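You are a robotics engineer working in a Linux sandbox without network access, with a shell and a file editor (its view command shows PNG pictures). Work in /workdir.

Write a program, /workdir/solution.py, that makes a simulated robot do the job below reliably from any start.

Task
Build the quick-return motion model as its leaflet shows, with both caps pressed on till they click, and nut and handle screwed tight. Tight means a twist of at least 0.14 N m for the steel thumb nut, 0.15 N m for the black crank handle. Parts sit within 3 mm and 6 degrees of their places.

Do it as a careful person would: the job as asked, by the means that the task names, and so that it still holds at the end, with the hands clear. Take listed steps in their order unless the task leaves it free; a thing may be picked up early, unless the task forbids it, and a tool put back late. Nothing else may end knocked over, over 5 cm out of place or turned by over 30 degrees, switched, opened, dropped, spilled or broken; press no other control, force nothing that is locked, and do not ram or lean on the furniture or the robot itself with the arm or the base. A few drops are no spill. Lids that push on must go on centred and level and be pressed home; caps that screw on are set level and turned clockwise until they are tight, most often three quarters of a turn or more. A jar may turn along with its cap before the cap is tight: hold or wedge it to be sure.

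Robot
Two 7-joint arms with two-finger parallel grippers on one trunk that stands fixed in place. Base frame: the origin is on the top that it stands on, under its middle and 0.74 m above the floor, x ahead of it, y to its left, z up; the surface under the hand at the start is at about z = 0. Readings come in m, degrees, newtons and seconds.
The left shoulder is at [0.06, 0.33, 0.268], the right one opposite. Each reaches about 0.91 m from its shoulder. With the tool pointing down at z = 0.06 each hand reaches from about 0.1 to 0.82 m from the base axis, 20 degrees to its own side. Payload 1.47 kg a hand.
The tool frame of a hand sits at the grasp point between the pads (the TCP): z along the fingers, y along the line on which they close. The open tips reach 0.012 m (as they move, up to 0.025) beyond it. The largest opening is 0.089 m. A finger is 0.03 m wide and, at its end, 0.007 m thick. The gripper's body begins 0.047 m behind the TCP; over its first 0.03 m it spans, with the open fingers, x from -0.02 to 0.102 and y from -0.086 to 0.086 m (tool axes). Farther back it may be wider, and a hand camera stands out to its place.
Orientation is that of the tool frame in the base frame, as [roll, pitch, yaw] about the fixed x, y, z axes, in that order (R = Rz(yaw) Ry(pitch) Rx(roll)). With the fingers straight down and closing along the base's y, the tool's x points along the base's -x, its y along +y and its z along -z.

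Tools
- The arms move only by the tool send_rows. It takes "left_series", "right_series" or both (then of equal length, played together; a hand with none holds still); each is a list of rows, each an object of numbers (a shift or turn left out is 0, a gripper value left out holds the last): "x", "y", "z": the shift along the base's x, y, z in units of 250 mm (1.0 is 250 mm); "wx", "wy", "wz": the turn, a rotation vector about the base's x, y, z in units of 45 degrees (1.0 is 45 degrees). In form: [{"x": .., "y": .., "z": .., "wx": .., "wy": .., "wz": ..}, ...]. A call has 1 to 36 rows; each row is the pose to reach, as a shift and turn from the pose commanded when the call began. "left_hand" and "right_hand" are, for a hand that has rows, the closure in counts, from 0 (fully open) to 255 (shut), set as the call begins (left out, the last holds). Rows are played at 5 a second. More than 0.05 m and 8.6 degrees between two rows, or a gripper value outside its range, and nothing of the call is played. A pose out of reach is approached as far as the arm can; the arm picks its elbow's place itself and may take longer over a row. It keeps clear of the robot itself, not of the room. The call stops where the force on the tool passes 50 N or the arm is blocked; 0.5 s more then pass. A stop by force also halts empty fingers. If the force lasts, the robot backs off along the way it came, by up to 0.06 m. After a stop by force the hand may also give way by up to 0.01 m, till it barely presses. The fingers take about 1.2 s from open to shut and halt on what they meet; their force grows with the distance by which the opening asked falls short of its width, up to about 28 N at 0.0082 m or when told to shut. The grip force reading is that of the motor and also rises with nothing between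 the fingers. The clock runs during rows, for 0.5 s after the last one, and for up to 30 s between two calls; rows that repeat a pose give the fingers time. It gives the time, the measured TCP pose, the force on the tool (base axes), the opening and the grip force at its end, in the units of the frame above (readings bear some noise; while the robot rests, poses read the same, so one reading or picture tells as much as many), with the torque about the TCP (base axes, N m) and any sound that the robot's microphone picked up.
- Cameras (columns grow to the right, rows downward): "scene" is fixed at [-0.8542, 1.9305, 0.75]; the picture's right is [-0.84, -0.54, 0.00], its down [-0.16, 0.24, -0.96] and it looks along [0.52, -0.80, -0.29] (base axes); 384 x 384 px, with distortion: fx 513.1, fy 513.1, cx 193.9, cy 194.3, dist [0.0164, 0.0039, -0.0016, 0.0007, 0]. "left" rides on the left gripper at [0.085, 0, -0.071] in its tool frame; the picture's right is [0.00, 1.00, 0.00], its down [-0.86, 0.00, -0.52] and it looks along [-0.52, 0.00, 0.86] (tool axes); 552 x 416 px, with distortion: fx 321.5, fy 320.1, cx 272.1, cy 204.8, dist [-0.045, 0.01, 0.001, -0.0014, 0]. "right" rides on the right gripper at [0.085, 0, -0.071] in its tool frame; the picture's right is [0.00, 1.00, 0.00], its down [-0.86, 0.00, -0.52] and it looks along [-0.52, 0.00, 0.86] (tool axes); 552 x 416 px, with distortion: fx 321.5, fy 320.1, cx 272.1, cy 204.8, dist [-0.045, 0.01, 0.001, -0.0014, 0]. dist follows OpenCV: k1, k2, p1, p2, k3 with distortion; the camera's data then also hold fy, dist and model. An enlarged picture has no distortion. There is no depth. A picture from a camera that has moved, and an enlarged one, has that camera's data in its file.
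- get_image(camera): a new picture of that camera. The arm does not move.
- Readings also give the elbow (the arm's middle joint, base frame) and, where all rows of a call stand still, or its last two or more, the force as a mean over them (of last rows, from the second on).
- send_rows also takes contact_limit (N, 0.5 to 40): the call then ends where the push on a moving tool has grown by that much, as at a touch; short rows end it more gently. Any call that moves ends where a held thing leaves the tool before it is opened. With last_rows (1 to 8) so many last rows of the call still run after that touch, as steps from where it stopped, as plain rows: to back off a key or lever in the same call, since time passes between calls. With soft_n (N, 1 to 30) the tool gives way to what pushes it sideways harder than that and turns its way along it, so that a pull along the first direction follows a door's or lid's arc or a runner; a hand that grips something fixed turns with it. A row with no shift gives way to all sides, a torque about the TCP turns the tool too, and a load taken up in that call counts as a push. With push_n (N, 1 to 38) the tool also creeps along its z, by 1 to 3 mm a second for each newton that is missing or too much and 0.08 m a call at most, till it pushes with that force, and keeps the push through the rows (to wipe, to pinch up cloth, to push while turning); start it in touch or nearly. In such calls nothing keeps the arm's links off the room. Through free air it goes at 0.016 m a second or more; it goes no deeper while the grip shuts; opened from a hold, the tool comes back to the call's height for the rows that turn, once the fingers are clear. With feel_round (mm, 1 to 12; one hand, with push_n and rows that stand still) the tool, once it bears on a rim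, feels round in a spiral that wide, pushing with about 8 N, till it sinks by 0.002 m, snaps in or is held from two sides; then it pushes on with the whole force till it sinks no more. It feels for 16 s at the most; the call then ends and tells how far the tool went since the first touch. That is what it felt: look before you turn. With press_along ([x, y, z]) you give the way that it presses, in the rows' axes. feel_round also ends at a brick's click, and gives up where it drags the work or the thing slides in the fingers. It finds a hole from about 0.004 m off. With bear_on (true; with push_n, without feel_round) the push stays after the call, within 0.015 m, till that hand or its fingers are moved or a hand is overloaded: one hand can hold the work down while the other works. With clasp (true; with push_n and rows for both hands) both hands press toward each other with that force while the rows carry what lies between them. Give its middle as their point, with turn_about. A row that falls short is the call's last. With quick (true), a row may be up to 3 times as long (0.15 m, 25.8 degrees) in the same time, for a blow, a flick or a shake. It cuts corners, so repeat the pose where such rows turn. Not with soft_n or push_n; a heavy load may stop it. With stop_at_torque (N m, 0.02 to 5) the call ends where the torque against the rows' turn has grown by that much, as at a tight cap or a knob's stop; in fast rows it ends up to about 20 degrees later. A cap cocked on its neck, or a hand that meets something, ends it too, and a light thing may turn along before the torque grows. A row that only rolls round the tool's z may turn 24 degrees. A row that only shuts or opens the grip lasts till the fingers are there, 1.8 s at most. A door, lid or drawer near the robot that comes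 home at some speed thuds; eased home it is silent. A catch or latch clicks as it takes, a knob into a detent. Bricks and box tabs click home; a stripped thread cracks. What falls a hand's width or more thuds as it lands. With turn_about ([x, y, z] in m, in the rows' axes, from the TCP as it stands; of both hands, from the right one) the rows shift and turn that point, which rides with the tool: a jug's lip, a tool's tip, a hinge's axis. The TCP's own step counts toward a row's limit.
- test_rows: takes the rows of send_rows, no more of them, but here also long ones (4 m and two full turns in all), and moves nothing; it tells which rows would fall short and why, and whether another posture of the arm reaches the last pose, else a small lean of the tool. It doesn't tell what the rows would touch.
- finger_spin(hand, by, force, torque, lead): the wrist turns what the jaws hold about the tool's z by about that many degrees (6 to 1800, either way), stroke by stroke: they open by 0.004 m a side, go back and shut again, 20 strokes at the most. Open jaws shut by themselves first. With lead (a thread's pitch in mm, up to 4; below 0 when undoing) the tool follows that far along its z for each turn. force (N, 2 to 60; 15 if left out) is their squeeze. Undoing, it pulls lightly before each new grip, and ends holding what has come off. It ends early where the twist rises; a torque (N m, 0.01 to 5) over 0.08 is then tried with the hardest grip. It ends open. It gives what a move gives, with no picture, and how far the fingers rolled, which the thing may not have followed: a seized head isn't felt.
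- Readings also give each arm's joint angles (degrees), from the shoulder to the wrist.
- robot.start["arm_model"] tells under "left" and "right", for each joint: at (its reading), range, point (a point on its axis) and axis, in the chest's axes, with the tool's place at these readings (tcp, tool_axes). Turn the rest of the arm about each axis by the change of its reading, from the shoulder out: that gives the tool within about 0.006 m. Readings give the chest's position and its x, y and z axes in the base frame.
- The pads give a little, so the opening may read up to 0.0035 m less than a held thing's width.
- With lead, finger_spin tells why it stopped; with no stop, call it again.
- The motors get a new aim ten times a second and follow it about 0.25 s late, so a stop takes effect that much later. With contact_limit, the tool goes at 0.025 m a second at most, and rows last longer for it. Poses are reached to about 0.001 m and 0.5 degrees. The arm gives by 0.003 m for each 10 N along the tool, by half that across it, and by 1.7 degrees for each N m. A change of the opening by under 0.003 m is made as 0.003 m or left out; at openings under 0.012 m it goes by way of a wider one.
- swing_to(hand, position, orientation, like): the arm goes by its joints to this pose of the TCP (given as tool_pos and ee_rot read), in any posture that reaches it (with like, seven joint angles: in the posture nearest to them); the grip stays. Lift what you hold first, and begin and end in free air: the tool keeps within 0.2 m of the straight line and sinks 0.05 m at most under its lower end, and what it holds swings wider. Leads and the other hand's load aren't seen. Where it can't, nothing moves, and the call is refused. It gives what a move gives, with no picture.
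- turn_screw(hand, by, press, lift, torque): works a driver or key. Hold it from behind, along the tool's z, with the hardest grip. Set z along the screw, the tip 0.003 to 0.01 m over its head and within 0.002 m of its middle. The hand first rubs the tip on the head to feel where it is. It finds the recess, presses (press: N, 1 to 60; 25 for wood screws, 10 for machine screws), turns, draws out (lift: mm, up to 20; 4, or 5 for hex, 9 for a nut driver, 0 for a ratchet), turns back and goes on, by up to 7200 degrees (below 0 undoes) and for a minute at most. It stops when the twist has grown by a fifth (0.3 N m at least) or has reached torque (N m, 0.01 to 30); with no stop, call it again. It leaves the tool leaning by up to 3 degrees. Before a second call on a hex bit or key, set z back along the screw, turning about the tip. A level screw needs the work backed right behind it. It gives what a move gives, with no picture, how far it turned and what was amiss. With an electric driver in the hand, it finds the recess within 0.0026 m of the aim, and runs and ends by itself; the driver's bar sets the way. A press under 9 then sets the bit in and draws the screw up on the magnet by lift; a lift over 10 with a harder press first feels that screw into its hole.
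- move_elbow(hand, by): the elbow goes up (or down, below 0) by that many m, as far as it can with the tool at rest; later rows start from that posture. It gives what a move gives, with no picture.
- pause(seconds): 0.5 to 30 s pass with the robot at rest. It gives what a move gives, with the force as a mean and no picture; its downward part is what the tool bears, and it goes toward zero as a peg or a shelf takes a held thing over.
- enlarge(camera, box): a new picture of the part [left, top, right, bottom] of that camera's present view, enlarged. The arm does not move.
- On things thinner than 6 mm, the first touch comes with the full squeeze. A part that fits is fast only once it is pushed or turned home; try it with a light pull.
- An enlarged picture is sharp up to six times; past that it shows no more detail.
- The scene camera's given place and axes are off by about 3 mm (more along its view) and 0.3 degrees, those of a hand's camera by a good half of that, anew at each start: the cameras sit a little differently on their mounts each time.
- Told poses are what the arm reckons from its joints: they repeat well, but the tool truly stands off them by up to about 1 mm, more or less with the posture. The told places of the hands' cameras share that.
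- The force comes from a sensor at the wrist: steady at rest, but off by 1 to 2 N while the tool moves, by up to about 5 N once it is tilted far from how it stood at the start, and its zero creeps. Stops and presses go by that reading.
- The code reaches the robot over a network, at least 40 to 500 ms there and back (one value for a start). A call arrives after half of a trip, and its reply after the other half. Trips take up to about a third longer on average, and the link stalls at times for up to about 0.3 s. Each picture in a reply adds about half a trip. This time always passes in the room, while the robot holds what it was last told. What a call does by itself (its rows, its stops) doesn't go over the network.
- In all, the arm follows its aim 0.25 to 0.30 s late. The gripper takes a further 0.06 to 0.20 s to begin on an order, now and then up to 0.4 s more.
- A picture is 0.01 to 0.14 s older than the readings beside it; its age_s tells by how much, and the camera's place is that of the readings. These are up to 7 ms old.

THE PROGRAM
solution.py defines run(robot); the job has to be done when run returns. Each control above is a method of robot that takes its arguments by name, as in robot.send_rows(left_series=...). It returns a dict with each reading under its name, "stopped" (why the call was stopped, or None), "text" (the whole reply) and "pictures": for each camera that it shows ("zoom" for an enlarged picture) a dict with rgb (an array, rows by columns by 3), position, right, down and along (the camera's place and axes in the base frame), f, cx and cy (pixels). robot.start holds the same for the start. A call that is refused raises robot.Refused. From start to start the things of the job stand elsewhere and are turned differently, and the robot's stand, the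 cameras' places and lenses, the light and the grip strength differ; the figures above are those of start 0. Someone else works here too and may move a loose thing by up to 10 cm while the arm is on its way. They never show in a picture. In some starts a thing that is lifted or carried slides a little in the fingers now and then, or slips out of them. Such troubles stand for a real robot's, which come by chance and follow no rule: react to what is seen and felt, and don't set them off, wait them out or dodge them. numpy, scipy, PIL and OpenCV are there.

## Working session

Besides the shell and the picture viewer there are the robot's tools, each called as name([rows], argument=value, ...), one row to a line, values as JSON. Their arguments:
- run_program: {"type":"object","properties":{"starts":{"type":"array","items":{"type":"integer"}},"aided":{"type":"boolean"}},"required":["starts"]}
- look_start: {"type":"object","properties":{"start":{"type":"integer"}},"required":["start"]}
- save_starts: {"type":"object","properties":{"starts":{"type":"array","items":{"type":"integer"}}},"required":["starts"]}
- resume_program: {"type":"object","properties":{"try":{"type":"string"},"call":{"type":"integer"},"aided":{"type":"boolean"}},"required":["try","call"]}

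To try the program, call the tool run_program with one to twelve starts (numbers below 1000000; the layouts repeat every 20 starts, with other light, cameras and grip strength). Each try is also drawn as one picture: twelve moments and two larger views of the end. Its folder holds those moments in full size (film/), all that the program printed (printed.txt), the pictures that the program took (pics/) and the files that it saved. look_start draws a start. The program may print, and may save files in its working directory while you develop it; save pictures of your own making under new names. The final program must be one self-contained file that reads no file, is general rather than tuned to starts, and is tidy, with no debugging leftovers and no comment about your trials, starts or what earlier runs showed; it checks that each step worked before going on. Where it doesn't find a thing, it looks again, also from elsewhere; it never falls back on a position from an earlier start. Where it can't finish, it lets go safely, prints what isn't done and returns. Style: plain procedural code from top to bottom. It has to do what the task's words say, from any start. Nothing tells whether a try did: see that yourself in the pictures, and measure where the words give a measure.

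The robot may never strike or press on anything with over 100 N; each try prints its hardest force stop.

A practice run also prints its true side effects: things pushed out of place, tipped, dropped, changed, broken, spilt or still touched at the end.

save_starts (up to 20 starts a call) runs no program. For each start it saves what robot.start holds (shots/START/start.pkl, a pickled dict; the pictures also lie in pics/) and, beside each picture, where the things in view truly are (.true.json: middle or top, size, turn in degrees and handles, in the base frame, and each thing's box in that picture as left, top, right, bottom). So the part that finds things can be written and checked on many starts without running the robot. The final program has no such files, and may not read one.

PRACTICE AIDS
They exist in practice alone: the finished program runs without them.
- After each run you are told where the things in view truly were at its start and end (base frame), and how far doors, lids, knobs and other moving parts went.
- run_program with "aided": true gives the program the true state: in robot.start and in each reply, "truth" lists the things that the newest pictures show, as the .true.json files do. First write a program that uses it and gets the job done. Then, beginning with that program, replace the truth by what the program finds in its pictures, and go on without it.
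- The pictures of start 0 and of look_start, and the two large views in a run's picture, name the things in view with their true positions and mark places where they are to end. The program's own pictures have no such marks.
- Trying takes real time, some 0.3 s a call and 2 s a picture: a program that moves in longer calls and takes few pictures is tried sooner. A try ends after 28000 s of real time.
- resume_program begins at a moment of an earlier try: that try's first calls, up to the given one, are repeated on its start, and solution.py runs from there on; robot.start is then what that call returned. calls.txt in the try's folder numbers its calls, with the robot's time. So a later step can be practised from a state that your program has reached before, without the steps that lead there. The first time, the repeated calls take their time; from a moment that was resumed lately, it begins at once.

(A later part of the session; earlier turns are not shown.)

```bash
cd /workdir && ls src dev && wc -l src/* && cat /tmp/var.py && cat dev/q26.py && cat dev/build.sh
```

```text
dev:
all3.sh
base.py
build.sh
c1.py
c10.py
c2.py
c3.py
c4.py
c5.py
c6.py
c7.py
c8.py
c9.py
cal.py
conf.py
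conf_insp.py
d1.py
d2.py
d3.py
d4.py
d5.py
drop.py
ed.py
grid.py
h1.py
h2.py
i1.py
i2.py
i3.py
i4.py
insp.sh
lg.sh
lib.py
m.py
mock.py
mocklib.py
mon.sh
n1.py
n2.py
n3.py
n4.py
n5.py
n6.py
odd.sh
p1.py
p2.py
p3.py
p4.py
p5.py
p6.py
par.py
q1.py
q10.py
q11.py
q12.py
q13.py
q14.py
q15.py
q16.py
q17.py
q18.py
q19.py
q2.py
q20.py
q21.py
q22.py
q23.py
q24.py
q25.py
q26.py
q3.py
q4.py
q5.py
q6.py
q7.py
q8.py
q9.py
s1.py
s2.py
s3.py
s4.py
show.py
sv.py
t_acc.py
t_common.py
t_hand.py
t_log.py
t_mast.py
t_survey.py
v1.py
v2.py
v3.py
x_press.py
x_press2.py
x_ref.py

src:
10_geom.py
20_parts.py
30_fit.py
35_search.py
40_arm.py
45_travel.py
50_look.py
55_stock.py
60_grasp.py
65_handle.py
70_job.py
   223 src/10_geom.py
   142 src/20_parts.py
   149 src/30_fit.py
   349 src/35_search.py
   234 src/40_arm.py
   185 src/45_travel.py
   122 src/50_look.py
   252 src/55_stock.py
   229 src/60_grasp.py
   233 src/65_handle.py
   473 src/70_job.py
  2591 total
V=os.environ.get('V','123')
def explain_edges(views, thing, others):
    model = thing.kind.model
    for view in views:
        small, index = coarse(view), edges_in_view(model, thing.pose, view, others, 4000)[0]
        cover = cover_of(small, place(thing.pose, model.edge[index]), 1.2)
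        small.edges[:, cover] //= 3
        if '4' not in V:
            small.open[cover] = 0
            small.likeness.clear()
if '1' in V:
  def account_for_others(cell, sought, views):
    for thing in standing(cell):
        near = in_sight(thing, views) if thing is not sought else []
        if near and not thing.kind.fixed and not thing.placed:
            frame = refine(thing.kind.model, thing.pose, near, (3, 1.5, 0.7), prior=belief(thing.pose, (3, 3, 2), (3, 3, 5)))
            if support(thing.kind.model, frame, near).score < SURE:
                continue
            thing.pose = frame
        if near and (not thing.placed or thing.kind.model.colour == sought.kind.model.colour):
            explain(near, thing)
        elif near:
            explain_edges(near, thing, screens(cell, thing))
def all_turns(kind):
    return np.array([turn(Z, yaw) @ turn(Y, tilt) @ turn(Z, spin) for tilt in range(0, 181, 15)
                     for yaw in np.arange(0, 360, 15 / max(np.sin(np.radians(tilt)), 0.04)) for spin in (range(0, 360 // kind.spins, 15) if kind.spins else [0])])
if '2' in V:
  def rough_poses(kind, view, floor, region):
    small, model, found = coarse(view), kind.model, []
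    ways = [(resting_turns(kind, rest), floor - ((kind.cloud - model.centre) @ rest[2]).min()) for rest in kind.rests]
    if floor > TRAY_TOP and model.radius < 25: ways = [(all_turns(kind), floor + model.radius / 2)]
    for rotations, level in ways:
        for pixels, points in likely_spots(kind, small, level, region):
            centre = points.mean(0)
            merit = match_outlines(model, rotations, small, centre, pixels - project(small, centre)[0])
            best = merit.max(0)
            for _ in range(3):
                spot = best.argmax()
                rotation = rotations[merit[:, spot].argmax()]
                found.append((best[spot], pose(points[spot] - rotation @ model.centre, rotation), view))
                best[np.linalg.norm(points - points[spot], axis=1) < 12] = -1
    return found
if '3' in V:
  def scored(things, kind, frame, views, lean):
    perched = over_model(things, place(frame, [kind.model.centre]))[0]
    others = [(thing.kind.model, thing.pose) for thing in things if thing.placed and perched]
    frame = refine(kind.model, frame, views, (3, 1.5, 0.8, 0.5), others,
                   prior=belief(frame, (9, 9, 0.5 if kind.fixed else 2.5), (lean, lean, 20)))
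    fit, height = support(kind.model, frame, views, others), height_over_floor(things, kind, frame)
    fit.score *= (0.93 if lean > 1 else 1) * (0.85 if frame[2, 2] < 0 and not kind.flips else 1)
    if not perched:
        fit.score *= ramp(height, -12, -2.5) * (0.7 + 0.3 * ramp(height, 20, 11))
    for model, where in others:
        fit.score *= ramp(inside(model.bodies, place(inverse(where) @ frame, kind.cloud[::5]), -1.5).mean(), 0.2, 0.02)
    return Record(kind=kind, pose=frame, fit=fit, placed=False)
# search on the model: rank of the true lead
import sys; args=sys.argv[1:]
exec(open('/workdir/dev/lib.py').read())
if os.path.exists('/tmp/var.py') if (os:=__import__('os')) else 0: exec(open('/tmp/var.py').read())
for f,name,c,tl,dist,vis in pickle.load(open('/workdir/data/onmodel.pkl','rb')):
    if vis<2 or (args and not any(a in f for a in args)): continue
    d=kept(f); cell=d.cell; th=cell.things[d.index]; t=time.time(); k=th.kind; th.pose=None
    account_for_others(cell,th,d.views)
    L=leads(cell,k,d.views,lambda p:np.linalg.norm((p-c)[:,:2],axis=1)<90)
    good=[np.linalg.norm(middle_of(l)-c)<4 and (tl is None or min(abs(tilt(l.pose)-tl),abs(180-tilt(l.pose)-tl))<8) for l in L]
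    print(f[14:26],f.split('/')[4][1:5],name[-8:],'t%s'%tl,' '.join(('[%.2f]' if g else '%.2f(%.0f)'%(l.fit.score,np.linalg.norm(middle_of(l)-c))+'%.0s')%l.fit.score for l,g in zip(L[:5],good)),'%.0fs'%(time.time()-t),flush=True)
#!/bin/bash
cd /workdir; cat src/*.py "$@" > solution.py; python3 -m py_compile solution.py && wc -l solution.py
```

```bash
cd /workdir && cat src/35_search.py
```

```text
# ---------------------------------------------------------------- finding things in pictures

HUES = {"red": (1.0, -0.08, 16), "orange": (0.55, -0.6, 16), "yellow": (0.13, -0.75, 15), "brass": (0.2, -0.9, 15),
        "green": (-0.5, -0.42, 25), "blue": (-0.38, 0.42, 25), "sky": (-0.14, 0.14, 35), "wood": (0.2, -0.27, 22)}
DIRECTIONS = 8


def ramp(values, low, high):
    return np.clip((values - low) / (high - low), 0, 1)


def coarse(view):
    """The view at about a pixel a millimetre, with maps of its colours and of its edges by direction."""
    if view.coarse is None:
        ratio = min(1.0, (1.1 if view.distance > 300 else 1.8) * view.distance / view.focal)
        rgb = cv2.resize(view.rgb.astype(np.float32), None, fx=ratio, fy=ratio, interpolation=cv2.INTER_AREA)
        free = cv2.resize(view.free * 255, rgb.shape[1::-1], interpolation=cv2.INTER_AREA) == 255
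        small = make_view(rgb, view.camera, view.focal * ratio, (view.centre + 0.5) * ratio - 0.5, free.astype(np.uint8))
        small.scale = small.focal / view.distance
        logs = np.log(np.maximum(rgb, 0) + 5)
        small.chroma = logs[..., [0, 2]] - logs[..., 1:2]
        ground = cv2.resize(np.uint8(np.clip(rgb[..., 1], 0, 255)), None, fx=0.25, fy=0.25, interpolation=cv2.INTER_AREA)
        ground = cv2.resize(cv2.medianBlur(ground, int(7 * small.scale) * 2 + 1), rgb.shape[1::-1])
        small.lightness = (rgb[..., 1] + 5) / (ground + np.float32(5))
        gx, gy, bright = slopes(rgb, 0)
        xx, xy, yy = (gx * gx).sum(2), (gx * gy).sum(2), (gy * gy).sum(2)
        strength, angle = np.sqrt(xx + yy), np.arctan2(2 * xy, xx - yy) / 2
        sharp = np.maximum(strength - 0.6 * cv2.blur(strength, (9, 9)) - 0.3, 0)
        sharp = free * sharp / (sharp + 1 + 0.015 * bright)
        layers = [np.uint8(255 * sharp * ramp(np.abs(np.cos(angle - np.pi * i / DIRECTIONS)), 0.8, 0.95))
                  for i in range(DIRECTIONS)]
        small.edges = np.array([cv2.GaussianBlur(cv2.dilate(layer, np.ones((3, 3))), (0, 0), 0.8) for layer in layers])
        small.open, small.rgb = small.free.copy(), None
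        view.coarse = small
    return view.coarse


def likeness(small, colour):
    """How much each pixel of a coarse view looks like the colour, from 0 to 255."""
    if colour not in small.likeness:
        depth = np.hypot(small.chroma[..., 0], small.chroma[..., 1])
        if colour in HUES:
            red, blue, spread = HUES[colour]
            usual = float(np.hypot(red, blue))
            cosine = (small.chroma[..., 0] * red + small.chroma[..., 1] * blue) / (depth * usual + 1e-6)
            like = ramp(cosine, *np.cos(np.radians([1.6 * spread, 0.7 * spread])).tolist())
            like *= ramp(depth / usual, *((0.55, 0.75) if colour == "blue" else (0.3, 0.6)))
            like *= ramp(depth / usual, 2.2, 1.7) if colour in ("sky", "wood") else 1
        else:
            like = ramp(depth, 0.2, 0.09)
            like *= ramp(small.lightness, 0.85, 1.25) if colour == "white" else 1
            like = (0.5 + 0.5 * like) * ramp(depth, 0.3, 0.2) * ramp(small.lightness, 1.05, 0.7) if colour == "black" else like
        small.likeness[colour] = np.uint8(255 * like * small.open)
    return small.likeness[colour]


def draw_evenly(weights, count):
    """For each row of weights, the numbers of count entries, spread evenly by weight."""
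    totals = np.cumsum(weights + 1e-9, axis=1, dtype=float)
    rows = np.arange(len(weights))[:, None]
    marks = np.searchsorted((totals / totals[:, -1:] + rows).ravel(), rows + (np.arange(count) + 0.5) / count)
    return marks - rows * weights.shape[1]


def match_outlines(model, rotations, small, centre, shifts):
    """How well the model fits, for each rotation (rows) and each shift in pixels from the centre (columns)."""
    sight = unit(small.camera[:3, 3] - centre) @ rotations
    a, b = sight @ model.face_a.T > 0, sight @ model.face_b.T > 0
    across = np.sqrt(np.maximum(1 - (sight @ model.tangent.T) ** 2, 0))
    rim = draw_evenly(((a != b) + 0.3 * (a & b & model.crease)) * across * model.length, 48)
    skin = np.flatnonzero(model.coloured)[::1 + model.coloured.sum() // 400]
    skin = skin[draw_evenly(np.maximum(sight @ model.normal[skin].T, 0), 20)]
    outward = model.face_a[rim] + model.face_b[rim]
    outward = unit(outward - sight[:, None] * (outward * sight[:, None]).sum(2, keepdims=True))
    edge, ahead, inner, outer = [project(small, centre + (points - model.centre) @ rotations.transpose(0, 2, 1))[0]
                                 for points in (model.edge[rim], model.edge[rim] + model.tangent[rim], model.skin[skin],
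                                                (model.edge[rim] + 3.5 * outward)[:, ::3])]
    run = ahead - edge
    layer = np.round(np.arctan2(run[..., 0], -run[..., 1]) / np.pi * DIRECTIONS).astype(int) % DIRECTIONS
    low = np.floor(np.minimum(edge.min((0, 1)), outer.min((0, 1))) + shifts.min(0)).astype(int) - 9
    size = np.ceil(np.maximum(edge.max((0, 1)), outer.max((0, 1))) + shifts.max(0)).astype(int) + 9 - low
    maps = np.array([cv2.warpAffine(image, np.c_[np.eye(2), -low], size.tolist(), flags=cv2.INTER_NEAREST)
                     for image in (*small.edges, likeness(small, model.colour))]).ravel()
    steps = np.round(shifts).astype(int) @ (1, size[0])
    merit = np.zeros((len(rotations), len(shifts)), np.float32)
    for pixels, layers, weight in ((edge, layer, 1.0), (inner, DIRECTIONS, 0.5), (outer, DIRECTIONS, -0.2)):
        for cells in (np.round(pixels - low).astype(int) @ (1, size[0]) + layers * size.prod()).T:
            merit += maps[cells[:, None] + steps] * np.float32(weight / 255 / pixels.shape[1])
    return merit


def onto_level(view, pixels, level):
    """The points at the given height that show at the pixels."""
    rays = np.c_[(pixels - view.centre) / view.focal, np.ones(len(pixels))] @ view.camera[:3, :3].T
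    return view.camera[:3, 3] + rays * ((level - view.camera[2, 3]) / np.minimum(rays[:, 2], -1e-3))[:, None]


def likely_spots(kind, small, level, region):
    """Pixels where the middle of such a thing may be, in groups that are seen from nearly the same side."""
    model = kind.model
    window = (int(small.scale * np.clip(model.radius, 7, 30)) | 1,) * 2
    likely = cv2.blur(likeness(small, model.colour), window) > (25 if model.colour in HUES else 50)
    if kind.slab is None:
        likely &= cv2.dilate(small.edges.max(0), np.ones(window)) > 75
    stride = int(small.scale * (2.2 if kind.slab is None else 4.5))
    pixels = np.argwhere(likely[::stride, ::stride])[:, ::-1] * stride
    points = onto_level(small, pixels, level)
    wanted = region(points)
    pixels, points = pixels[wanted], points[wanted]
    cells = np.floor(pixels / (small.focal * (0.25 if kind.slab is None else 0.6))) @ (1, 100)
    return [(pixels[cells == cell], points[cells == cell]) for cell in np.unique(cells)]


def resting_turns(kind, rest):
    spins = kind.spins if abs(rest[2, 2]) > 0.5 else 1
    count = 1 if spins == 0 else int(np.clip(1.4 * kind.model.radius, 24, 240) / spins)
    return np.array([turn(Z, 360 / max(spins, 1) * i / count) @ rest for i in range(count)])


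def rough_poses(kind, view, floor, region):
    """The best matches of the thing as it may rest on the floor: rows of (merit, pose, view)."""
    small, model, found = coarse(view), kind.model, []
    for rest in kind.rests:
        rotations, level = resting_turns(kind, rest), floor - ((kind.cloud - model.centre) @ rest[2]).min()
        for pixels, points in likely_spots(kind, small, level, region):
            centre = points.mean(0)
            merit = match_outlines(model, rotations, small, centre, pixels - project(small, centre)[0])
            best = merit.max(0)
            for _ in range(3):
                spot = best.argmax()
                rotation = rotations[merit[:, spot].argmax()]
                found.append((best[spot], pose(points[spot] - rotation @ model.centre, rotation), view))
                best[np.linalg.norm(points - points[spot], axis=1) < 12] = -1
    return found


def best_tilt(kind, frame, view):
    """The best match among poses that are tilted, turned and shifted a little from the given one."""
    small, model = coarse(view), kind.model
    half = np.diff(model.bounds, axis=0)[0] / 2
    limits = np.minimum(np.array([18, 20, 6]) / np.array([max(half[1:]), max(half[::2]), max(half[:2])]), 0.8)
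    draws = np.random.default_rng(0).uniform(-1, 1, (700, 3))
    draws = np.vstack([np.zeros(3), draws[np.linalg.norm(draws[:, :2], axis=1) < 1] * (1, 1, kind.spins > 0)])
    rotations = frame[:3, :3] @ Rotation.from_rotvec(draws * limits).as_matrix()
    shifts = np.array(list(itertools.product(range(-4, 5), repeat=2))) * round(small.scale)
    centre = place(frame, model.centre)
    merit = match_outlines(model, rotations, small, centre, shifts)
    merit -= 0.06 * np.linalg.norm(draws[:, :2], axis=1, keepdims=True)
    row, column = np.unravel_index(merit.argmax(), merit.shape)
    centre = onto_level(small, project(small, centre)[0] + shifts[[column]], centre[2])[0]
    return merit.max(), pose(centre - rotations[row] @ model.centre, rotations[row])


def cover_of(small, points, grow):
    """The pixels of a coarse view on which the points fall, with the gaps between them closed."""
    cover = np.zeros(small.free.shape, np.uint8)
    pixels = np.round(project(small, points)[0]).astype(int)
    pixels = pixels[((pixels >= 0) & (pixels < cover.shape[::-1])).all(1)]
    cover[pixels[:, 1], pixels[:, 0]] = 1
    return cv2.dilate(cover, np.ones((int(2 * grow * small.scale) | 1,) * 2)) > 0


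def explain(views, thing):
    """Takes a thing that has been found out of the maps in which the others are sought."""
    model, slab = thing.kind.model, thing.kind.slab
    points = np.vstack([model.edge, model.skin])
    points = points if slab is None else points[points[:, 2] > slab[1, 2] + 0.1]
    for small in map(coarse, views):
        cover = cover_of(small, place(thing.pose, points), 1.2)
        small.edges[:, cover] //= 3
        if slab is not None:
            small.edges[:, cover_of(small, place(thing.pose, model.edge), 2.5)] //= 2
        small.open[cover] = 0
        small.likeness.clear()


def distinct(m):
    """The lengths of matched edge points, shared among those that lie on one edge of the picture."""
    pixels = m.pixels / m.scale
    crowd = np.array([m.length[near].sum() for near in cKDTree(pixels).query_ball_point(pixels, 0.9)])
    return m.length / np.maximum(crowd / 1.8, 1)


def support(model, frame, views, others=()):
    """How well the pictures bear the pose out, from 0 to 1: by edges all round and by colour."""
    total, weights, colours, seen, evidence = 0.0, 1e-3, [[]], 0.0, 0.0
    for view in views:
        index, outline = edges_in_view(model, frame, view, others)
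        if len(index) < 6:
            continue
        small, m = coarse(view), match_edges(model, frame, view, index, 0.6)
        rim = project(small, m.points)[0]
        met = m.clear * np.exp(-0.5 * (m.miss / (0.25 + 0.6 / m.scale)) ** 2) * (0.4 + 0.6 * sample(small.open, rim))
        lengths = m.length * np.where(outline, 1.0, 0.4)
        outward = (model.face_a[index] + model.face_b[index]) @ frame[:3, :3].T
        out = m.direction * np.sign((m.direction * outward).sum(1, keepdims=True)) @ view.camera[:3, :3]
        sector = (np.arctan2(out[:, 1], out[:, 0]) / np.pi * 4 + 4).astype(int) % 8
        shares = lengths / (np.bincount(sector, lengths)[sector] + 3) ** 0.65
        total, weights = total + met @ shares, weights + shares.sum()
        evidence += distinct(m) @ (met - 0.3)
        facing = ((place(inverse(frame), view.camera[:3, 3]) - model.skin) * model.normal).sum(1) > 0
        skin = np.flatnonzero(facing & model.coloured)
        skin = skin[::1 + len(skin) // 200]
        skin = skin[visible(model, frame, view, model.skin[skin], others)]
        if len(skin):
            colours.append(sample(likeness(small, model.colour), project(small, place(frame, model.skin[skin]))[0]) / 255)
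            seen = max(seen, sample(view.free, project(view, place(frame, model.edge[::7]))[0]).mean())
    colours = np.concatenate(colours)
    fit = Record(edges=total / weights, colour=colours.mean() if len(colours) else 0.0, seen=seen, evidence=evidence)
    fit.score = fit.edges * (0.4 + 0.6 * ramp(fit.colour, 0, 0.6)) * ramp(seen, 0, 0.6)
    return fit


def same_pose(kind, a, b, distance, angle):
    if np.linalg.norm(place(a, kind.model.centre) - place(b, kind.model.centre)) > distance:
        return False
    return min(turn_size((a @ alike)[:3, :3] @ b[:3, :3].T) for alike in kind.alike) < angle


def floor_under(things, points):
    """The height of the table or of the board under each point."""
    heights = np.zeros(len(points))
    for thing in things:
        if thing.kind.slab is not None:
            over = (np.abs(place(inverse(thing.pose), points)[:, :2]) < thing.kind.slab[1, :2] - 1).all(1)
            heights[over] = thing.kind.slab[1, 2]
    return heights


def over_model(things, points):
    return floor_under(things, points) == BOARD_TOP


def height_over_floor(things, kind, frame):
    points = place(frame, kind.cloud)
    return (points[:, 2] - floor_under(things, points)).min()


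def dropped(things, kind, frame, view):
    """The pose moved along the line of sight till the thing touches the table or a board."""
    sight = place(frame, kind.model.centre) - view.camera[:3, 3]
    for _ in range(2):
        frame = shifted(frame, -sight / sight[2] * height_over_floor(things, kind, frame))
    return frame


def scored(things, kind, frame, views, lean):
    """The thing at a pose near the given one that is fitted to all the views, with its score."""
    frame = refine(kind.model, frame, views, (3, 1.5, 0.8, 0.5),
                   prior=belief(frame, (9, 9, 0.5 if kind.fixed else 2.5), (lean, lean, 20)))
    fit, height = support(kind.model, frame, views), height_over_floor(things, kind, frame)
    fit.score *= (0.93 if lean > 1 else 1) * (0.85 if frame[2, 2] < 0 and not kind.flips else 1)
    if not over_model(things, place(frame, [kind.model.centre]))[0]:
        fit.score *= ramp(height, -12, -2.5) * (0.7 + 0.3 * ramp(height, 20, 11))
    return Record(kind=kind, pose=frame, fit=fit, placed=False)


def best_of(found):
    return max(found, key=lambda thing: thing.fit.score)


def fitted(things, kind, frame, view, views, lean):
    """A rough pose from one view, fitted to all the views and scored; lean is how much it may tilt."""
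    perched = over_model(things, place(frame, [kind.model.centre]))[0]
    frame = frame if perched else dropped(things, kind, frame, view)
    frame = refine(kind.model, frame, [view], (3, 1.5), prior=belief(frame, (9, 9, 0.3), (lean, lean, 20)))
    frame = frame if perched else dropped(things, kind, frame, view)
    sight = view.camera[:3, 3] - place(frame, kind.model.centre)
    return best_of(scored(things, kind, shifted(frame, lift * sight / sight[2]), views, lean)
                   for lift in ((0,) if kind.fixed else (0, -6, 6) if perched else (0, 9)))


def candidates(things, kind, views, region, count):
    """Poses of such a thing that the pictures suggest, fitted and scored, best first."""
    rough, kept = [], []
    for view, floor in itertools.product(views, (0,) if kind.fixed else (TRAY_TOP, BOARD_TOP, 30, 45)):
        rough += rough_poses(kind, view, floor,
                             lambda points: region(points) & (over_model(things, points) == (floor > TRAY_TOP)))
    rough.sort(key=lambda row: -row[0])
    for row in rough:
        if row[0] > 0.6 * rough[0][0] and len(kept) < count and \
                not any(same_pose(kind, row[1], other[1], max(10, kind.model.radius / 3), 40) for other in kept):
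            kept.append(row)
    found = []
    for merit, frame, view in kept:
        near = [other for other in views if sample(other.free, project(other, place(frame, kind.cloud[::50]))[0]).any()]
        found.append(fitted(things, kind, frame, view, near, 0.3))
        if not kind.fixed:
            better, frame = best_tilt(kind, frame, view)
            if better > 0.8 * rough[0][0]:
                found.append(fitted(things, kind, frame, view, near, 20))
    return sorted(found, key=lambda thing: -thing.fit.score)


def fits_apart(kind, frame, views):
    """How well each view alone bears the pose out, allowing for small errors in the cameras' places."""
    prior = belief(frame, (1.5, 1.5, 0.5), (1, 1, 2))
    return [support(kind.model, refine(kind.model, frame, [view], (1.5, 0.7, 0.4), prior=prior), [view]) for view in views]


def best_twin(kind, frame, views):
    """Of the pose and those that have nearly the same outline, the one that the views bear out best."""
    def merit(guess):
        return sum(fit.edges * fit.evidence for fit in fits_apart(kind, guess, views))

    twins = [refine(kind.model, frame @ twin, views, (3, 1.5, 0.8, 0.5), prior=belief(frame @ twin, (4, 4, 1), (2, 2, 3)))
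             for twin in kind.twins]
    return max([frame] + twins, key=merit) if twins else frame


def fittings_of(tray, views):
    """The wooden rests and the pin holder of a parts board, in the arrangement that the pictures show."""
    def woodenness(fittings):
        tops = np.vstack([place(thing.pose, thing.kind.cloud[thing.kind.cloud[:, 2] > 9]) for thing in fittings])
        return np.max([sample(likeness(small, "wood"), project(small, tops)[0]) for small in map(coarse, views)], 0).mean()

    return max(([Record(kind=kind, pose=tray.pose @ alike @ pose((*at, TRAY_TOP)), placed=False) for kind, at in fittings]
                for fittings in TRAY_FITTINGS for alike in TRAY.alike), key=woodenness)


def find_leaflet(views, middle):
    """The pose of the middle of the leaflet's front foot, from its foot line and the lower ends of its sides."""
    upward, half = turn(Y, LEAFLET_LEAN) @ Z, LEAFLET_WIDTH / 2
    foot = np.linspace(-half, half, 28)[:, None] * Y
    sides = np.array([side * half * Y + height * upward for side in (-1, 1) for height in range(6, 60, 9)])
    points, runs = np.vstack([foot, sides]), np.vstack([np.tile(Y, (len(foot), 1)), np.tile(upward, (len(sides), 1))])

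    def merit(frame, shifts):
        met = np.zeros((len(shifts), len(points)))
        for small in map(coarse, views):
            world = place(frame, points) + shifts[:, None]
            pixels = project(small, world)[0]
            run = project(small, world + runs @ frame[:3, :3].T)[0] - pixels
            layer = np.round(np.arctan2(run[..., 0], -run[..., 1]) / np.pi * DIRECTIONS).astype(int) % DIRECTIONS
            cells = np.clip(np.round(pixels), 0, np.array(small.free.shape[::-1]) - 1).astype(int)
            met = np.maximum(met, small.edges[layer, cells[..., 1], cells[..., 0]])
        return met.mean(1) - 0.3 * shifts[:, 0]

    frame = pose((560, middle, 0))
    for turns, ahead, aside in ((range(-12, 13), range(-70, 70, 2), range(-200, 201, 40)),
                                ((-0.5, 0, 0.5), range(-12, 5), range(-60, 61, 2))):
        shifts = np.array(list(itertools.product(ahead, aside, [0])), float)
        frames = [frame @ pose(axes=turn(Z, angle)) for angle in turns]
        merits = np.array([merit(turned, shifts @ turned[:3, :3].T) for turned in frames])
        row, column = np.unravel_index(merits.argmax(), merits.shape)
        frame = frames[row] @ pose(shifts[column])
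    return frame
```

```bash
cd /workdir && cat src/55_stock.py
```

```text
# ---------------------------------------------------------------- knowing where things are

PARTS = (WHEEL, ARM, RAM, DOUBLE_ARROW, CURVED_ARROW, PIN, BLOCK, RAIL, RAIL, LINK, HANDLE, CAP, CAP, NUT)
SURE = 0.33


def new_cell(robot):
    cell = Record(robot=robot, hands=[new_hand(name, robot.start) for name in ("left", "right")], wall=-450.0,
                  leaflet=pose((515, 0, 0)), leaflet_reach=700.0, middle=0.0, heard="", misses=0, latest=None,
                  spots=[], shoved=[], cramped=False, cut_short=False, dead_ends={kind.name: [] for kind in PARTS},
                  mast=pose(axes=turn(Z, robot.start.get("head pan, tilt", (0, 0))[0])),
                  board=Record(kind=BOARD, pose=None, placed=False),
                  things=[Record(kind=kind, pose=None, placed=False) for kind in PARTS])
    cell.things.append(cell.board)
    take_readings(cell, robot.start)
    centres, radii, _ = arm_balls(cell.hands[1], cell.hands[1].joints)
    cell.wall = min(cell.wall, (centres[:, 1] - radii).min() - 12)
    return cell


def middle_of(thing):
    return place(thing.pose, thing.kind.model.centre)


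def holder_of(cell, thing):
    return next((hand for hand in cell.hands if hand.load is thing), None)


def viewpoint(target, yaw, slant, distance, aim=8.0):
    """The tool's pose for seeing the target from the side given by yaw, aim degrees above the picture's middle."""
    axes = pointing_down(yaw, 31 - aim - slant)
    return pose(target + distance * turn(Z, yaw) @ turn(Y, slant) @ Z - axes @ LENS, axes)


def overview(cell, hand, x, y, yaw=0.0):
    """A list with a picture of the table round a point, or an empty one if the hand can't get there."""
    if not travel(cell, hand, viewpoint(np.array([x, y, 0]), yaw, 0, 420, 0)):
        return []
    view = photograph(cell, hand, place(pose((x, y, 0), turn(Z, yaw)), [(-230, -200, 0), (210, 200, 0)]), 0, 2.2)
    if not hand.calibrated:
        calibrate(hand, view)
    blank_out_robot(cell, hand, view)
    return [view]


def overviews(cell, spots):
    views = []
    for x, y, yaw in spots:
        for hand in sorted(cell.hands, key=lambda hand: -y * hand.outward):
            picture = overview(cell, hand, x, y, yaw)
            views += picture
            if picture:
                break
    return views


def on_table(cell, points):
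    """Which points lie where a loose part can be: not under the leaflet, the walls or the robot's feet."""
    local = place(inverse(cell.leaflet), points)
    feet = np.min([np.linalg.norm((points - hand.points[0])[:, :2], axis=1) for hand in cell.hands], axis=0)
    return (((local[:, 0] < -7) | (np.abs(local[:, 1]) > cell.leaflet_reach)) & (points[:, 0] > -100) & (feet > 62)
            & (points[:, 0] < 725) & (points[:, 1] > cell.wall) & (points[:, 1] < cell.middle + 750))


def move_board(cell, frame):
    """Takes a new pose for the motion board; what has been put on it goes along."""
    for thing in cell.things:
        if thing.placed:
            thing.pose = frame @ inverse(cell.board.pose) @ thing.pose
    cell.board.pose = frame


def find_board(cell, views):
    found = candidates([], BOARD, views, lambda points: (points[:, 0] > 120) & (points[:, 0] < 560), 3)
    if found and found[0].fit.score > 0.25:
        move_board(cell, found[0].pose)
    return bool(found) and found[0].fit.score > 0.25


def take_stock(cell):
    """Looks over the table and finds the boards, the leaflet and, roughly, the parts."""
    views = []
    for x, yaw, offsets in ((380, 0, (-330, 330, -110, 110)), (320, 25, (-220, 220, 0))):
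        views += overviews(cell, [(x, y, yaw) for y in offsets])
        if find_board(cell, views):
            break
    else:
        return False
    cell.middle = cell.board.pose[1, 3]
    cell.wall = cell.middle - 630
    views += overviews(cell, [(380, y, 0) for y in cell.middle + np.array([-400, 400]) if abs(y) > 430]
                       + [(290, cell.middle + y, 0) for y in (-430, 430, -190, 190)])
    explain(views, cell.board)
    for side in (-1, 1):
        found = candidates([], TRAY, views, lambda points: (points[:, 0] > 200) & (points[:, 0] < 500)
                           & ((points[:, 1] - cell.middle) * side > 170), 4)
        if found and found[0].fit.score > 0.25:
            tray = found[0]
            tray.pose = pose(tray.pose[:3, 3] * (1, 1, 0), turn(Z, heading(tray.pose[:3, 0])))
            for thing in [tray] + fittings_of(tray, views):
                cell.things.append(thing)
                explain(views, thing)
    cell.leaflet, cell.leaflet_reach = find_leaflet(views, cell.middle), LEAFLET_WIDTH / 2 + 12

    def region(points):
        return (on_table(cell, points) & (points[:, 0] > 120) & (points[:, 0] < 590)
                & (np.abs(points[:, 1] - cell.middle) < 600) & ~over_model(standing(cell), points))

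    for least in (0.45, 0.38):
        for kind, parts in itertools.groupby([thing for thing in cell.things if thing.pose is None], lambda thing: thing.kind):
            for thing, lead in zip(parts, leads(cell, kind, views, region)):
                if min(lead.fit.score, support(kind.model, lead.pose, views).score) > least:
                    thing.pose = lead.pose
                    explain(views, thing)
    for thing in cell.things:
        if thing.pose is None and not follow_leads(cell, thing, views, region):
            locate(cell, thing)
    return True


def leads(cell, kind, views, region):
    """The likeliest poses of such a thing, each at another place; the model and places tried in vain count for less."""
    def promise(lead):
        doubts = sum(np.linalg.norm((middle_of(lead) - spot)[:2]) < 20 for spot in cell.dead_ends[kind.name])
        return lead.fit.score * 0.7 ** (doubts + over_model(standing(cell), middle_of(lead)[None])[0])

    found = []
    for lead in sorted(candidates(standing(cell), kind, views, region, 8), key=promise, reverse=True):
        if lead.fit.score > 0.12 and all(np.linalg.norm(middle_of(lead) - middle_of(other)) > 12 for other in found):
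            found.append(lead)
    return found


def in_sight(thing, views):
    points = place(thing.pose, thing.kind.cloud[::20])
    return [view for view in views if sample(view.free, project(view, points)[0]).mean() > 0.1]


def account_for_others(cell, sought, views):
    """Fits the other known things to the views, and takes those that are borne out off the search."""
    for thing in standing(cell):
        near = in_sight(thing, views) if thing is not sought else []
        if near and not thing.kind.fixed and not thing.placed:
            frame = refine(thing.kind.model, thing.pose, near, (3, 1.5, 0.7), prior=belief(thing.pose, (3, 3, 2), (3, 3, 5)))
            if support(thing.kind.model, frame, near).score < SURE:
                continue
            thing.pose = frame
        if near and (not thing.placed or thing.kind.model.colour == sought.kind.model.colour):
            explain(near, thing)


def share_in_view(hand, tool, points):
    """The share of the points that the camera sees past the fingers and the held part."""
    points = place(inverse(tool), points)
    pixels = project(whole_view(hand, np.eye(4)), points)[0]
    rays = (points + np.linspace(0, 0.7, 20)[:, None, None] * (hand.mount[:3, 3] - points)).reshape(-1, 3)
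    gaps = box_gaps(hand_boxes(round(hand.width))[:8], rays)
    if hand.load is not None:
        gaps = np.minimum(gaps, box_gaps(hand.load.kind.model.bounds[None], place(inverse(hand.in_hand), rays)))
    return ((gaps.reshape(20, -1).min(0) > 2) & (pixels > 8).all(1) & (pixels < PICTURE - 8).all(1)).mean()


def two_views(cell, options, points, margin, detail):
    """Pictures of the points from two sides, taken from the best of the options: rows of (merit, hand, tool pose)."""
    centre, views = points.mean(0), []
    around = surroundings(standing(cell), centre)
    while options and len(views) < 2:
        _, hand, stop = options.pop(int(np.argmax([option[0] for option in options])))
        if is_free(around, hand, shifted(stop, -6 * Z), 4) and travel(cell, hand, stop):
            views.append(look(cell, hand, points, margin, detail))
            spreads = [angle_between(camera_of(other, tool)[:3, 3] - centre, views[-1].camera[:3, 3] - centre)
                       for _, other, tool in options]
            options = [(merit + min(spread, 30) / 40 - 0.3 * (other is not hand), other, tool)
                       for spread, (merit, other, tool) in zip(spreads, options) if spread > 12]
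    return views


def close_views(cell, points, margin, detail):
    """Pictures of the points from above and from a slant."""
    centre, options = (points.min(0) + points.max(0)) / 2, []
    for hand, yaw, slant, distance in itertools.product(cell.hands, range(-150, 151, 30), (2, 18, 34), (210, 280)):
        away = centre - hand.points[0]
        if np.linalg.norm(away) < 850:
            for aim in (8, 24):
                stop = viewpoint(centre, heading(away) + yaw, slant, distance, aim)
                options.append((2 * share_in_view(hand, stop, points[::1 + len(points) // 16]) - (hand.load is not None)
                                - abs(yaw) / 400 - slant / 200 - distance / 300 - aim / 100 - np.linalg.norm(away) / 1000,
                                hand, stop))
    return two_views(cell, options, points, margin, detail)


def recognise(cell, thing, views):
    """The best fit of the part near its expected place; a small one that fits badly is tried leaning to all sides."""
    kind, things, centre = thing.kind, standing(cell), middle_of(thing)
    found = candidates(things, kind, views, lambda points: np.linalg.norm((points - centre)[:, :2], axis=1) < 34, 6)
    best = best_of(found + [fitted(things, kind, thing.pose, views[0], views, 20)])
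    for shift in (5, 2) if kind.model.radius < 25 else ():
        leans = itertools.product([turn(Z, angle) for angle in range(0, 360, 45) if best.fit.score < 0.45], kind.rests)
        frames = [pose(middle_of(best), side) @ pose(-shift * X, turn(Y, 35) @ rest) @ pose(-kind.model.centre)
                  for side, rest in leans]
        best = best_of([best] + [scored(things, kind, frame, views, 20) for frame in frames])
    return best


def inspect(cell, thing):
    """Looks closely at the place where the part is thought to be, and again if it lies otherwise; tells if it is there."""
    for _ in range(3):
        centre, views = middle_of(thing), close_views(cell, place(thing.pose, thing.kind.cloud[::10]), 32, 3.5)
        if not views:
            return False
        account_for_others(cell, thing, views)
        best = recognise(cell, thing, views)
        gain = np.mean([fit.edges for fit in fits_apart(thing.kind, best.pose, views)]) / max(best.fit.edges, 0.1)
        if best.fit.score * max(gain, 1) < SURE:
            return False
        thing.pose = best_twin(thing.kind, best.pose, views)
        if np.linalg.norm(middle_of(thing) - centre) < 12:
            break
    sunk = -height_over_floor(standing(cell), thing.kind, thing.pose)
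    if 0.5 < sunk < 3:
        thing.pose = shifted(thing.pose, (sunk - 0.5) * Z)
    return True


def follow_leads(cell, thing, views, region):
    """Inspects the places where the views suggest that the part is; tells whether it was at one of them."""
    for lead in leads(cell, thing.kind, views, region)[:4]:
        thing.pose = lead.pose
        if inspect(cell, thing):
            explain(views, thing)
            return True
        cell.dead_ends[thing.kind.name].append(middle_of(lead))
    thing.pose = None
    return False


def locate(cell, thing):
    """Measures where a loose part is; looks ever more widely if it isn't where it was last seen."""
    last = thing.pose
    if last is not None and inspect(cell, thing):
        return True
    x, y = (380, cell.middle) if last is None else place(last, thing.kind.model.centre)[:2]
    for spots in ([(np.clip(x + 30, 270, 480), y, 0)],
                  [(380, cell.middle + y, 0) for y in (-400, -140, 140, 400)],
                  [(x, cell.middle + y, yaw) for x, yaw in ((290, 30), (500, -30)) for y in (-420, -210, 0, 250, 520)]):
        views, thing.pose = overviews(cell, spots), None
        account_for_others(cell, thing, views)
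        if follow_leads(cell, thing, views, functools.partial(on_table, cell)):
            return True
    return False
```

```bash
cd /workdir && cat dev/ed.py && grep -n "def screens" -A8 src/*.py && grep -n "def inside" -A12 src/*.py && grep -n "def refine" -A30 src/30_fit.py && grep -n "def edges_in_view" -A22 src/30_fit.py
```

```text
def sub(f,a,b):
    f='/workdir/'+(f if '/' in f else __import__('glob').glob('/workdir/src/%s*'%f)[0][9:]); s=open(f).read(); assert s.count(a)==1,(f,s.count(a),a); open(f,'w').write(s.replace(a,b))
def redef(f,name,new):
    import re
    f='/workdir/'+(f if '/' in f else __import__('glob').glob('/workdir/src/%s*'%f)[0][9:]); s=open(f).read()
    m=re.search(r'^def %s\(.*?(?=\n\n\n\S|\n*\Z)'%name,s,re.S|re.M); assert m,name
    open(f,'w').write(s[:m.start()]+new.strip('\n')+s[m.end():])
src/45_travel.py:12:def screens(cell, thing):
src/45_travel.py-13-    """The models and poses of the fitted parts, which may hide some of the thing."""
src/45_travel.py-14-    return [(other.kind.model, other.pose) for other in standing(cell) if other.placed and other is not thing]
src/45_travel.py-15-
src/45_travel.py-16-
src/45_travel.py-17-def surroundings(things, near=None):
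src/45_travel.py-18-    """What a hand must not touch, all or near a point: points on the things, and the boards as slabs."""
src/45_travel.py-19-    points = np.vstack([np.zeros((0, 3))] + [place(thing.pose, thing.kind.cloud) for thing in things])
src/45_travel.py-20-    return Record(points=points if near is None else points[np.linalg.norm(points - near, axis=1) < 190],
src/10_geom.py:154:def inside(bodies, points, margin=0.0):
src/10_geom.py-155-    found = np.zeros(points.shape[:-1], bool)
src/10_geom.py-156-    for body in bodies:
src/10_geom.py-157-        if not body.hole:
src/10_geom.py-158-            found |= within(body, points, margin)
src/10_geom.py-159-    for body in bodies:
src/10_geom.py-160-        if body.hole:
src/10_geom.py-161-            found &= ~within(body, points, -margin + 0.02)
src/10_geom.py-162-    return found
src/10_geom.py-163-
src/10_geom.py-164-
src/10_geom.py-165-def spread(starts, ends, step):
src/10_geom.py-166-    """Points along segments, with the number of each point's segment and the length that it stands for."""
121:def refine(model, frame, views, reaches, others=(), prior=None):
122-    """Moves the pose till the model's edges lie on the pictures' edges, looking less far at each round."""
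123-    for reach in reaches:
124-        shown = [(view, *edges_in_view(model, frame, view, others)) for view in views]
125-        for _ in range(3):
126-            centre = place(frame, model.centre)
127-            rows, misses, weights = [np.zeros((0, 6))], [[]], [[]]
128-            for view, index, outline in shown:
129-                if len(index) > 5:
130-                    m = match_edges(model, frame, view, index, reach)
131-                    rows.append(np.c_[m.direction, np.cross(m.points - centre, m.direction)])
132-                    misses.append(m.miss)
133-                    weight = m.clear * np.minimum(m.length, 1.0) * np.where(outline, 1.0, 0.6)
134-                    weights.append(weight * min(1.0, MOST_WEIGHT / (weight.sum() + 1e-6)))
135-            rows, misses, weights = np.vstack(rows), np.concatenate(misses), np.concatenate(weights)
136-            stiffness, pull = np.diag([0.005] * 3 + [0.005 * model.radius ** 2] * 3), np.zeros(6)
137-            if prior is not None:
138-                held = prior[1] * (0.1 + 0.25 * reach) ** 2
139-                stiffness = stiffness + held
140-                pull = held @ np.r_[place(prior[0], model.centre) - centre,
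141-                                    Rotation.from_matrix(prior[0][:3, :3] @ frame[:3, :3].T).as_rotvec()]
142-            step = np.zeros(6)
143-            for softness in (0.6, 0.35, 0.25):
144-                robust = weights / (1 + ((misses - rows @ step) / (softness * reach)) ** 2) ** 2
145-                step = np.linalg.solve(rows.T * robust @ rows + stiffness, rows.T * robust @ misses + pull)
146-            frame = shifted(turned_about(frame, centre, Rotation.from_rotvec(step[3:]).as_matrix()), step[:3])
147-            if np.linalg.norm(step[:3]) + model.radius * np.linalg.norm(step[3:]) < 0.08 * reach:
148-                break
149-    return frame
71:def edges_in_view(model, frame, view, others=(), most=500):
72-    """The numbers of the edge points that show, and which of them are on the outline."""
73-    sight = place(inverse(frame), view.camera[:3, 3]) - model.edge
74-    a, b = (sight * model.face_a).sum(1) > 0, (sight * model.face_b).sum(1) > 0
75-    end_on = np.abs((unit(sight) * model.tangent).sum(1)) > 0.97
76-    index = np.flatnonzero(((a != b) | (a & model.crease)) & ~end_on)
77-    index = index[sample(view.free, project(view, place(frame, model.edge[index]))[0]) > 0] if len(index) else index
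78-    index = index[::1 + len(index) // (2 * most)]
79-    lifted = model.edge[index] + 0.15 * unit(model.face_a[index] + model.face_b[index])
80-    index = index[visible(model, frame, view, lifted, others)]
81-    return index, (a != b)[index]
82-
83-
84-def match_edges(model, frame, view, index, reach):
85-    """Looks across each edge point for the picture's nearest clear edge, up to about reach mm away."""
86-    points = place(frame, model.edge[index])
87-    pixels, depth = project(view, points)
88-    run = project(view, points + 0.1 * model.tangent[index] @ frame[:3, :3].T)[0] - pixels
89-    along = unit(run)
90-    across = along @ [[0, -1], [1, 0]]
91-    scale = view.focal / np.median(depth)
92-    level = int(np.clip(np.log2(max(reach * scale / 4, 1)), 0, 3))
93-    span = max(reach * scale / 2 ** level, 2.0)
```

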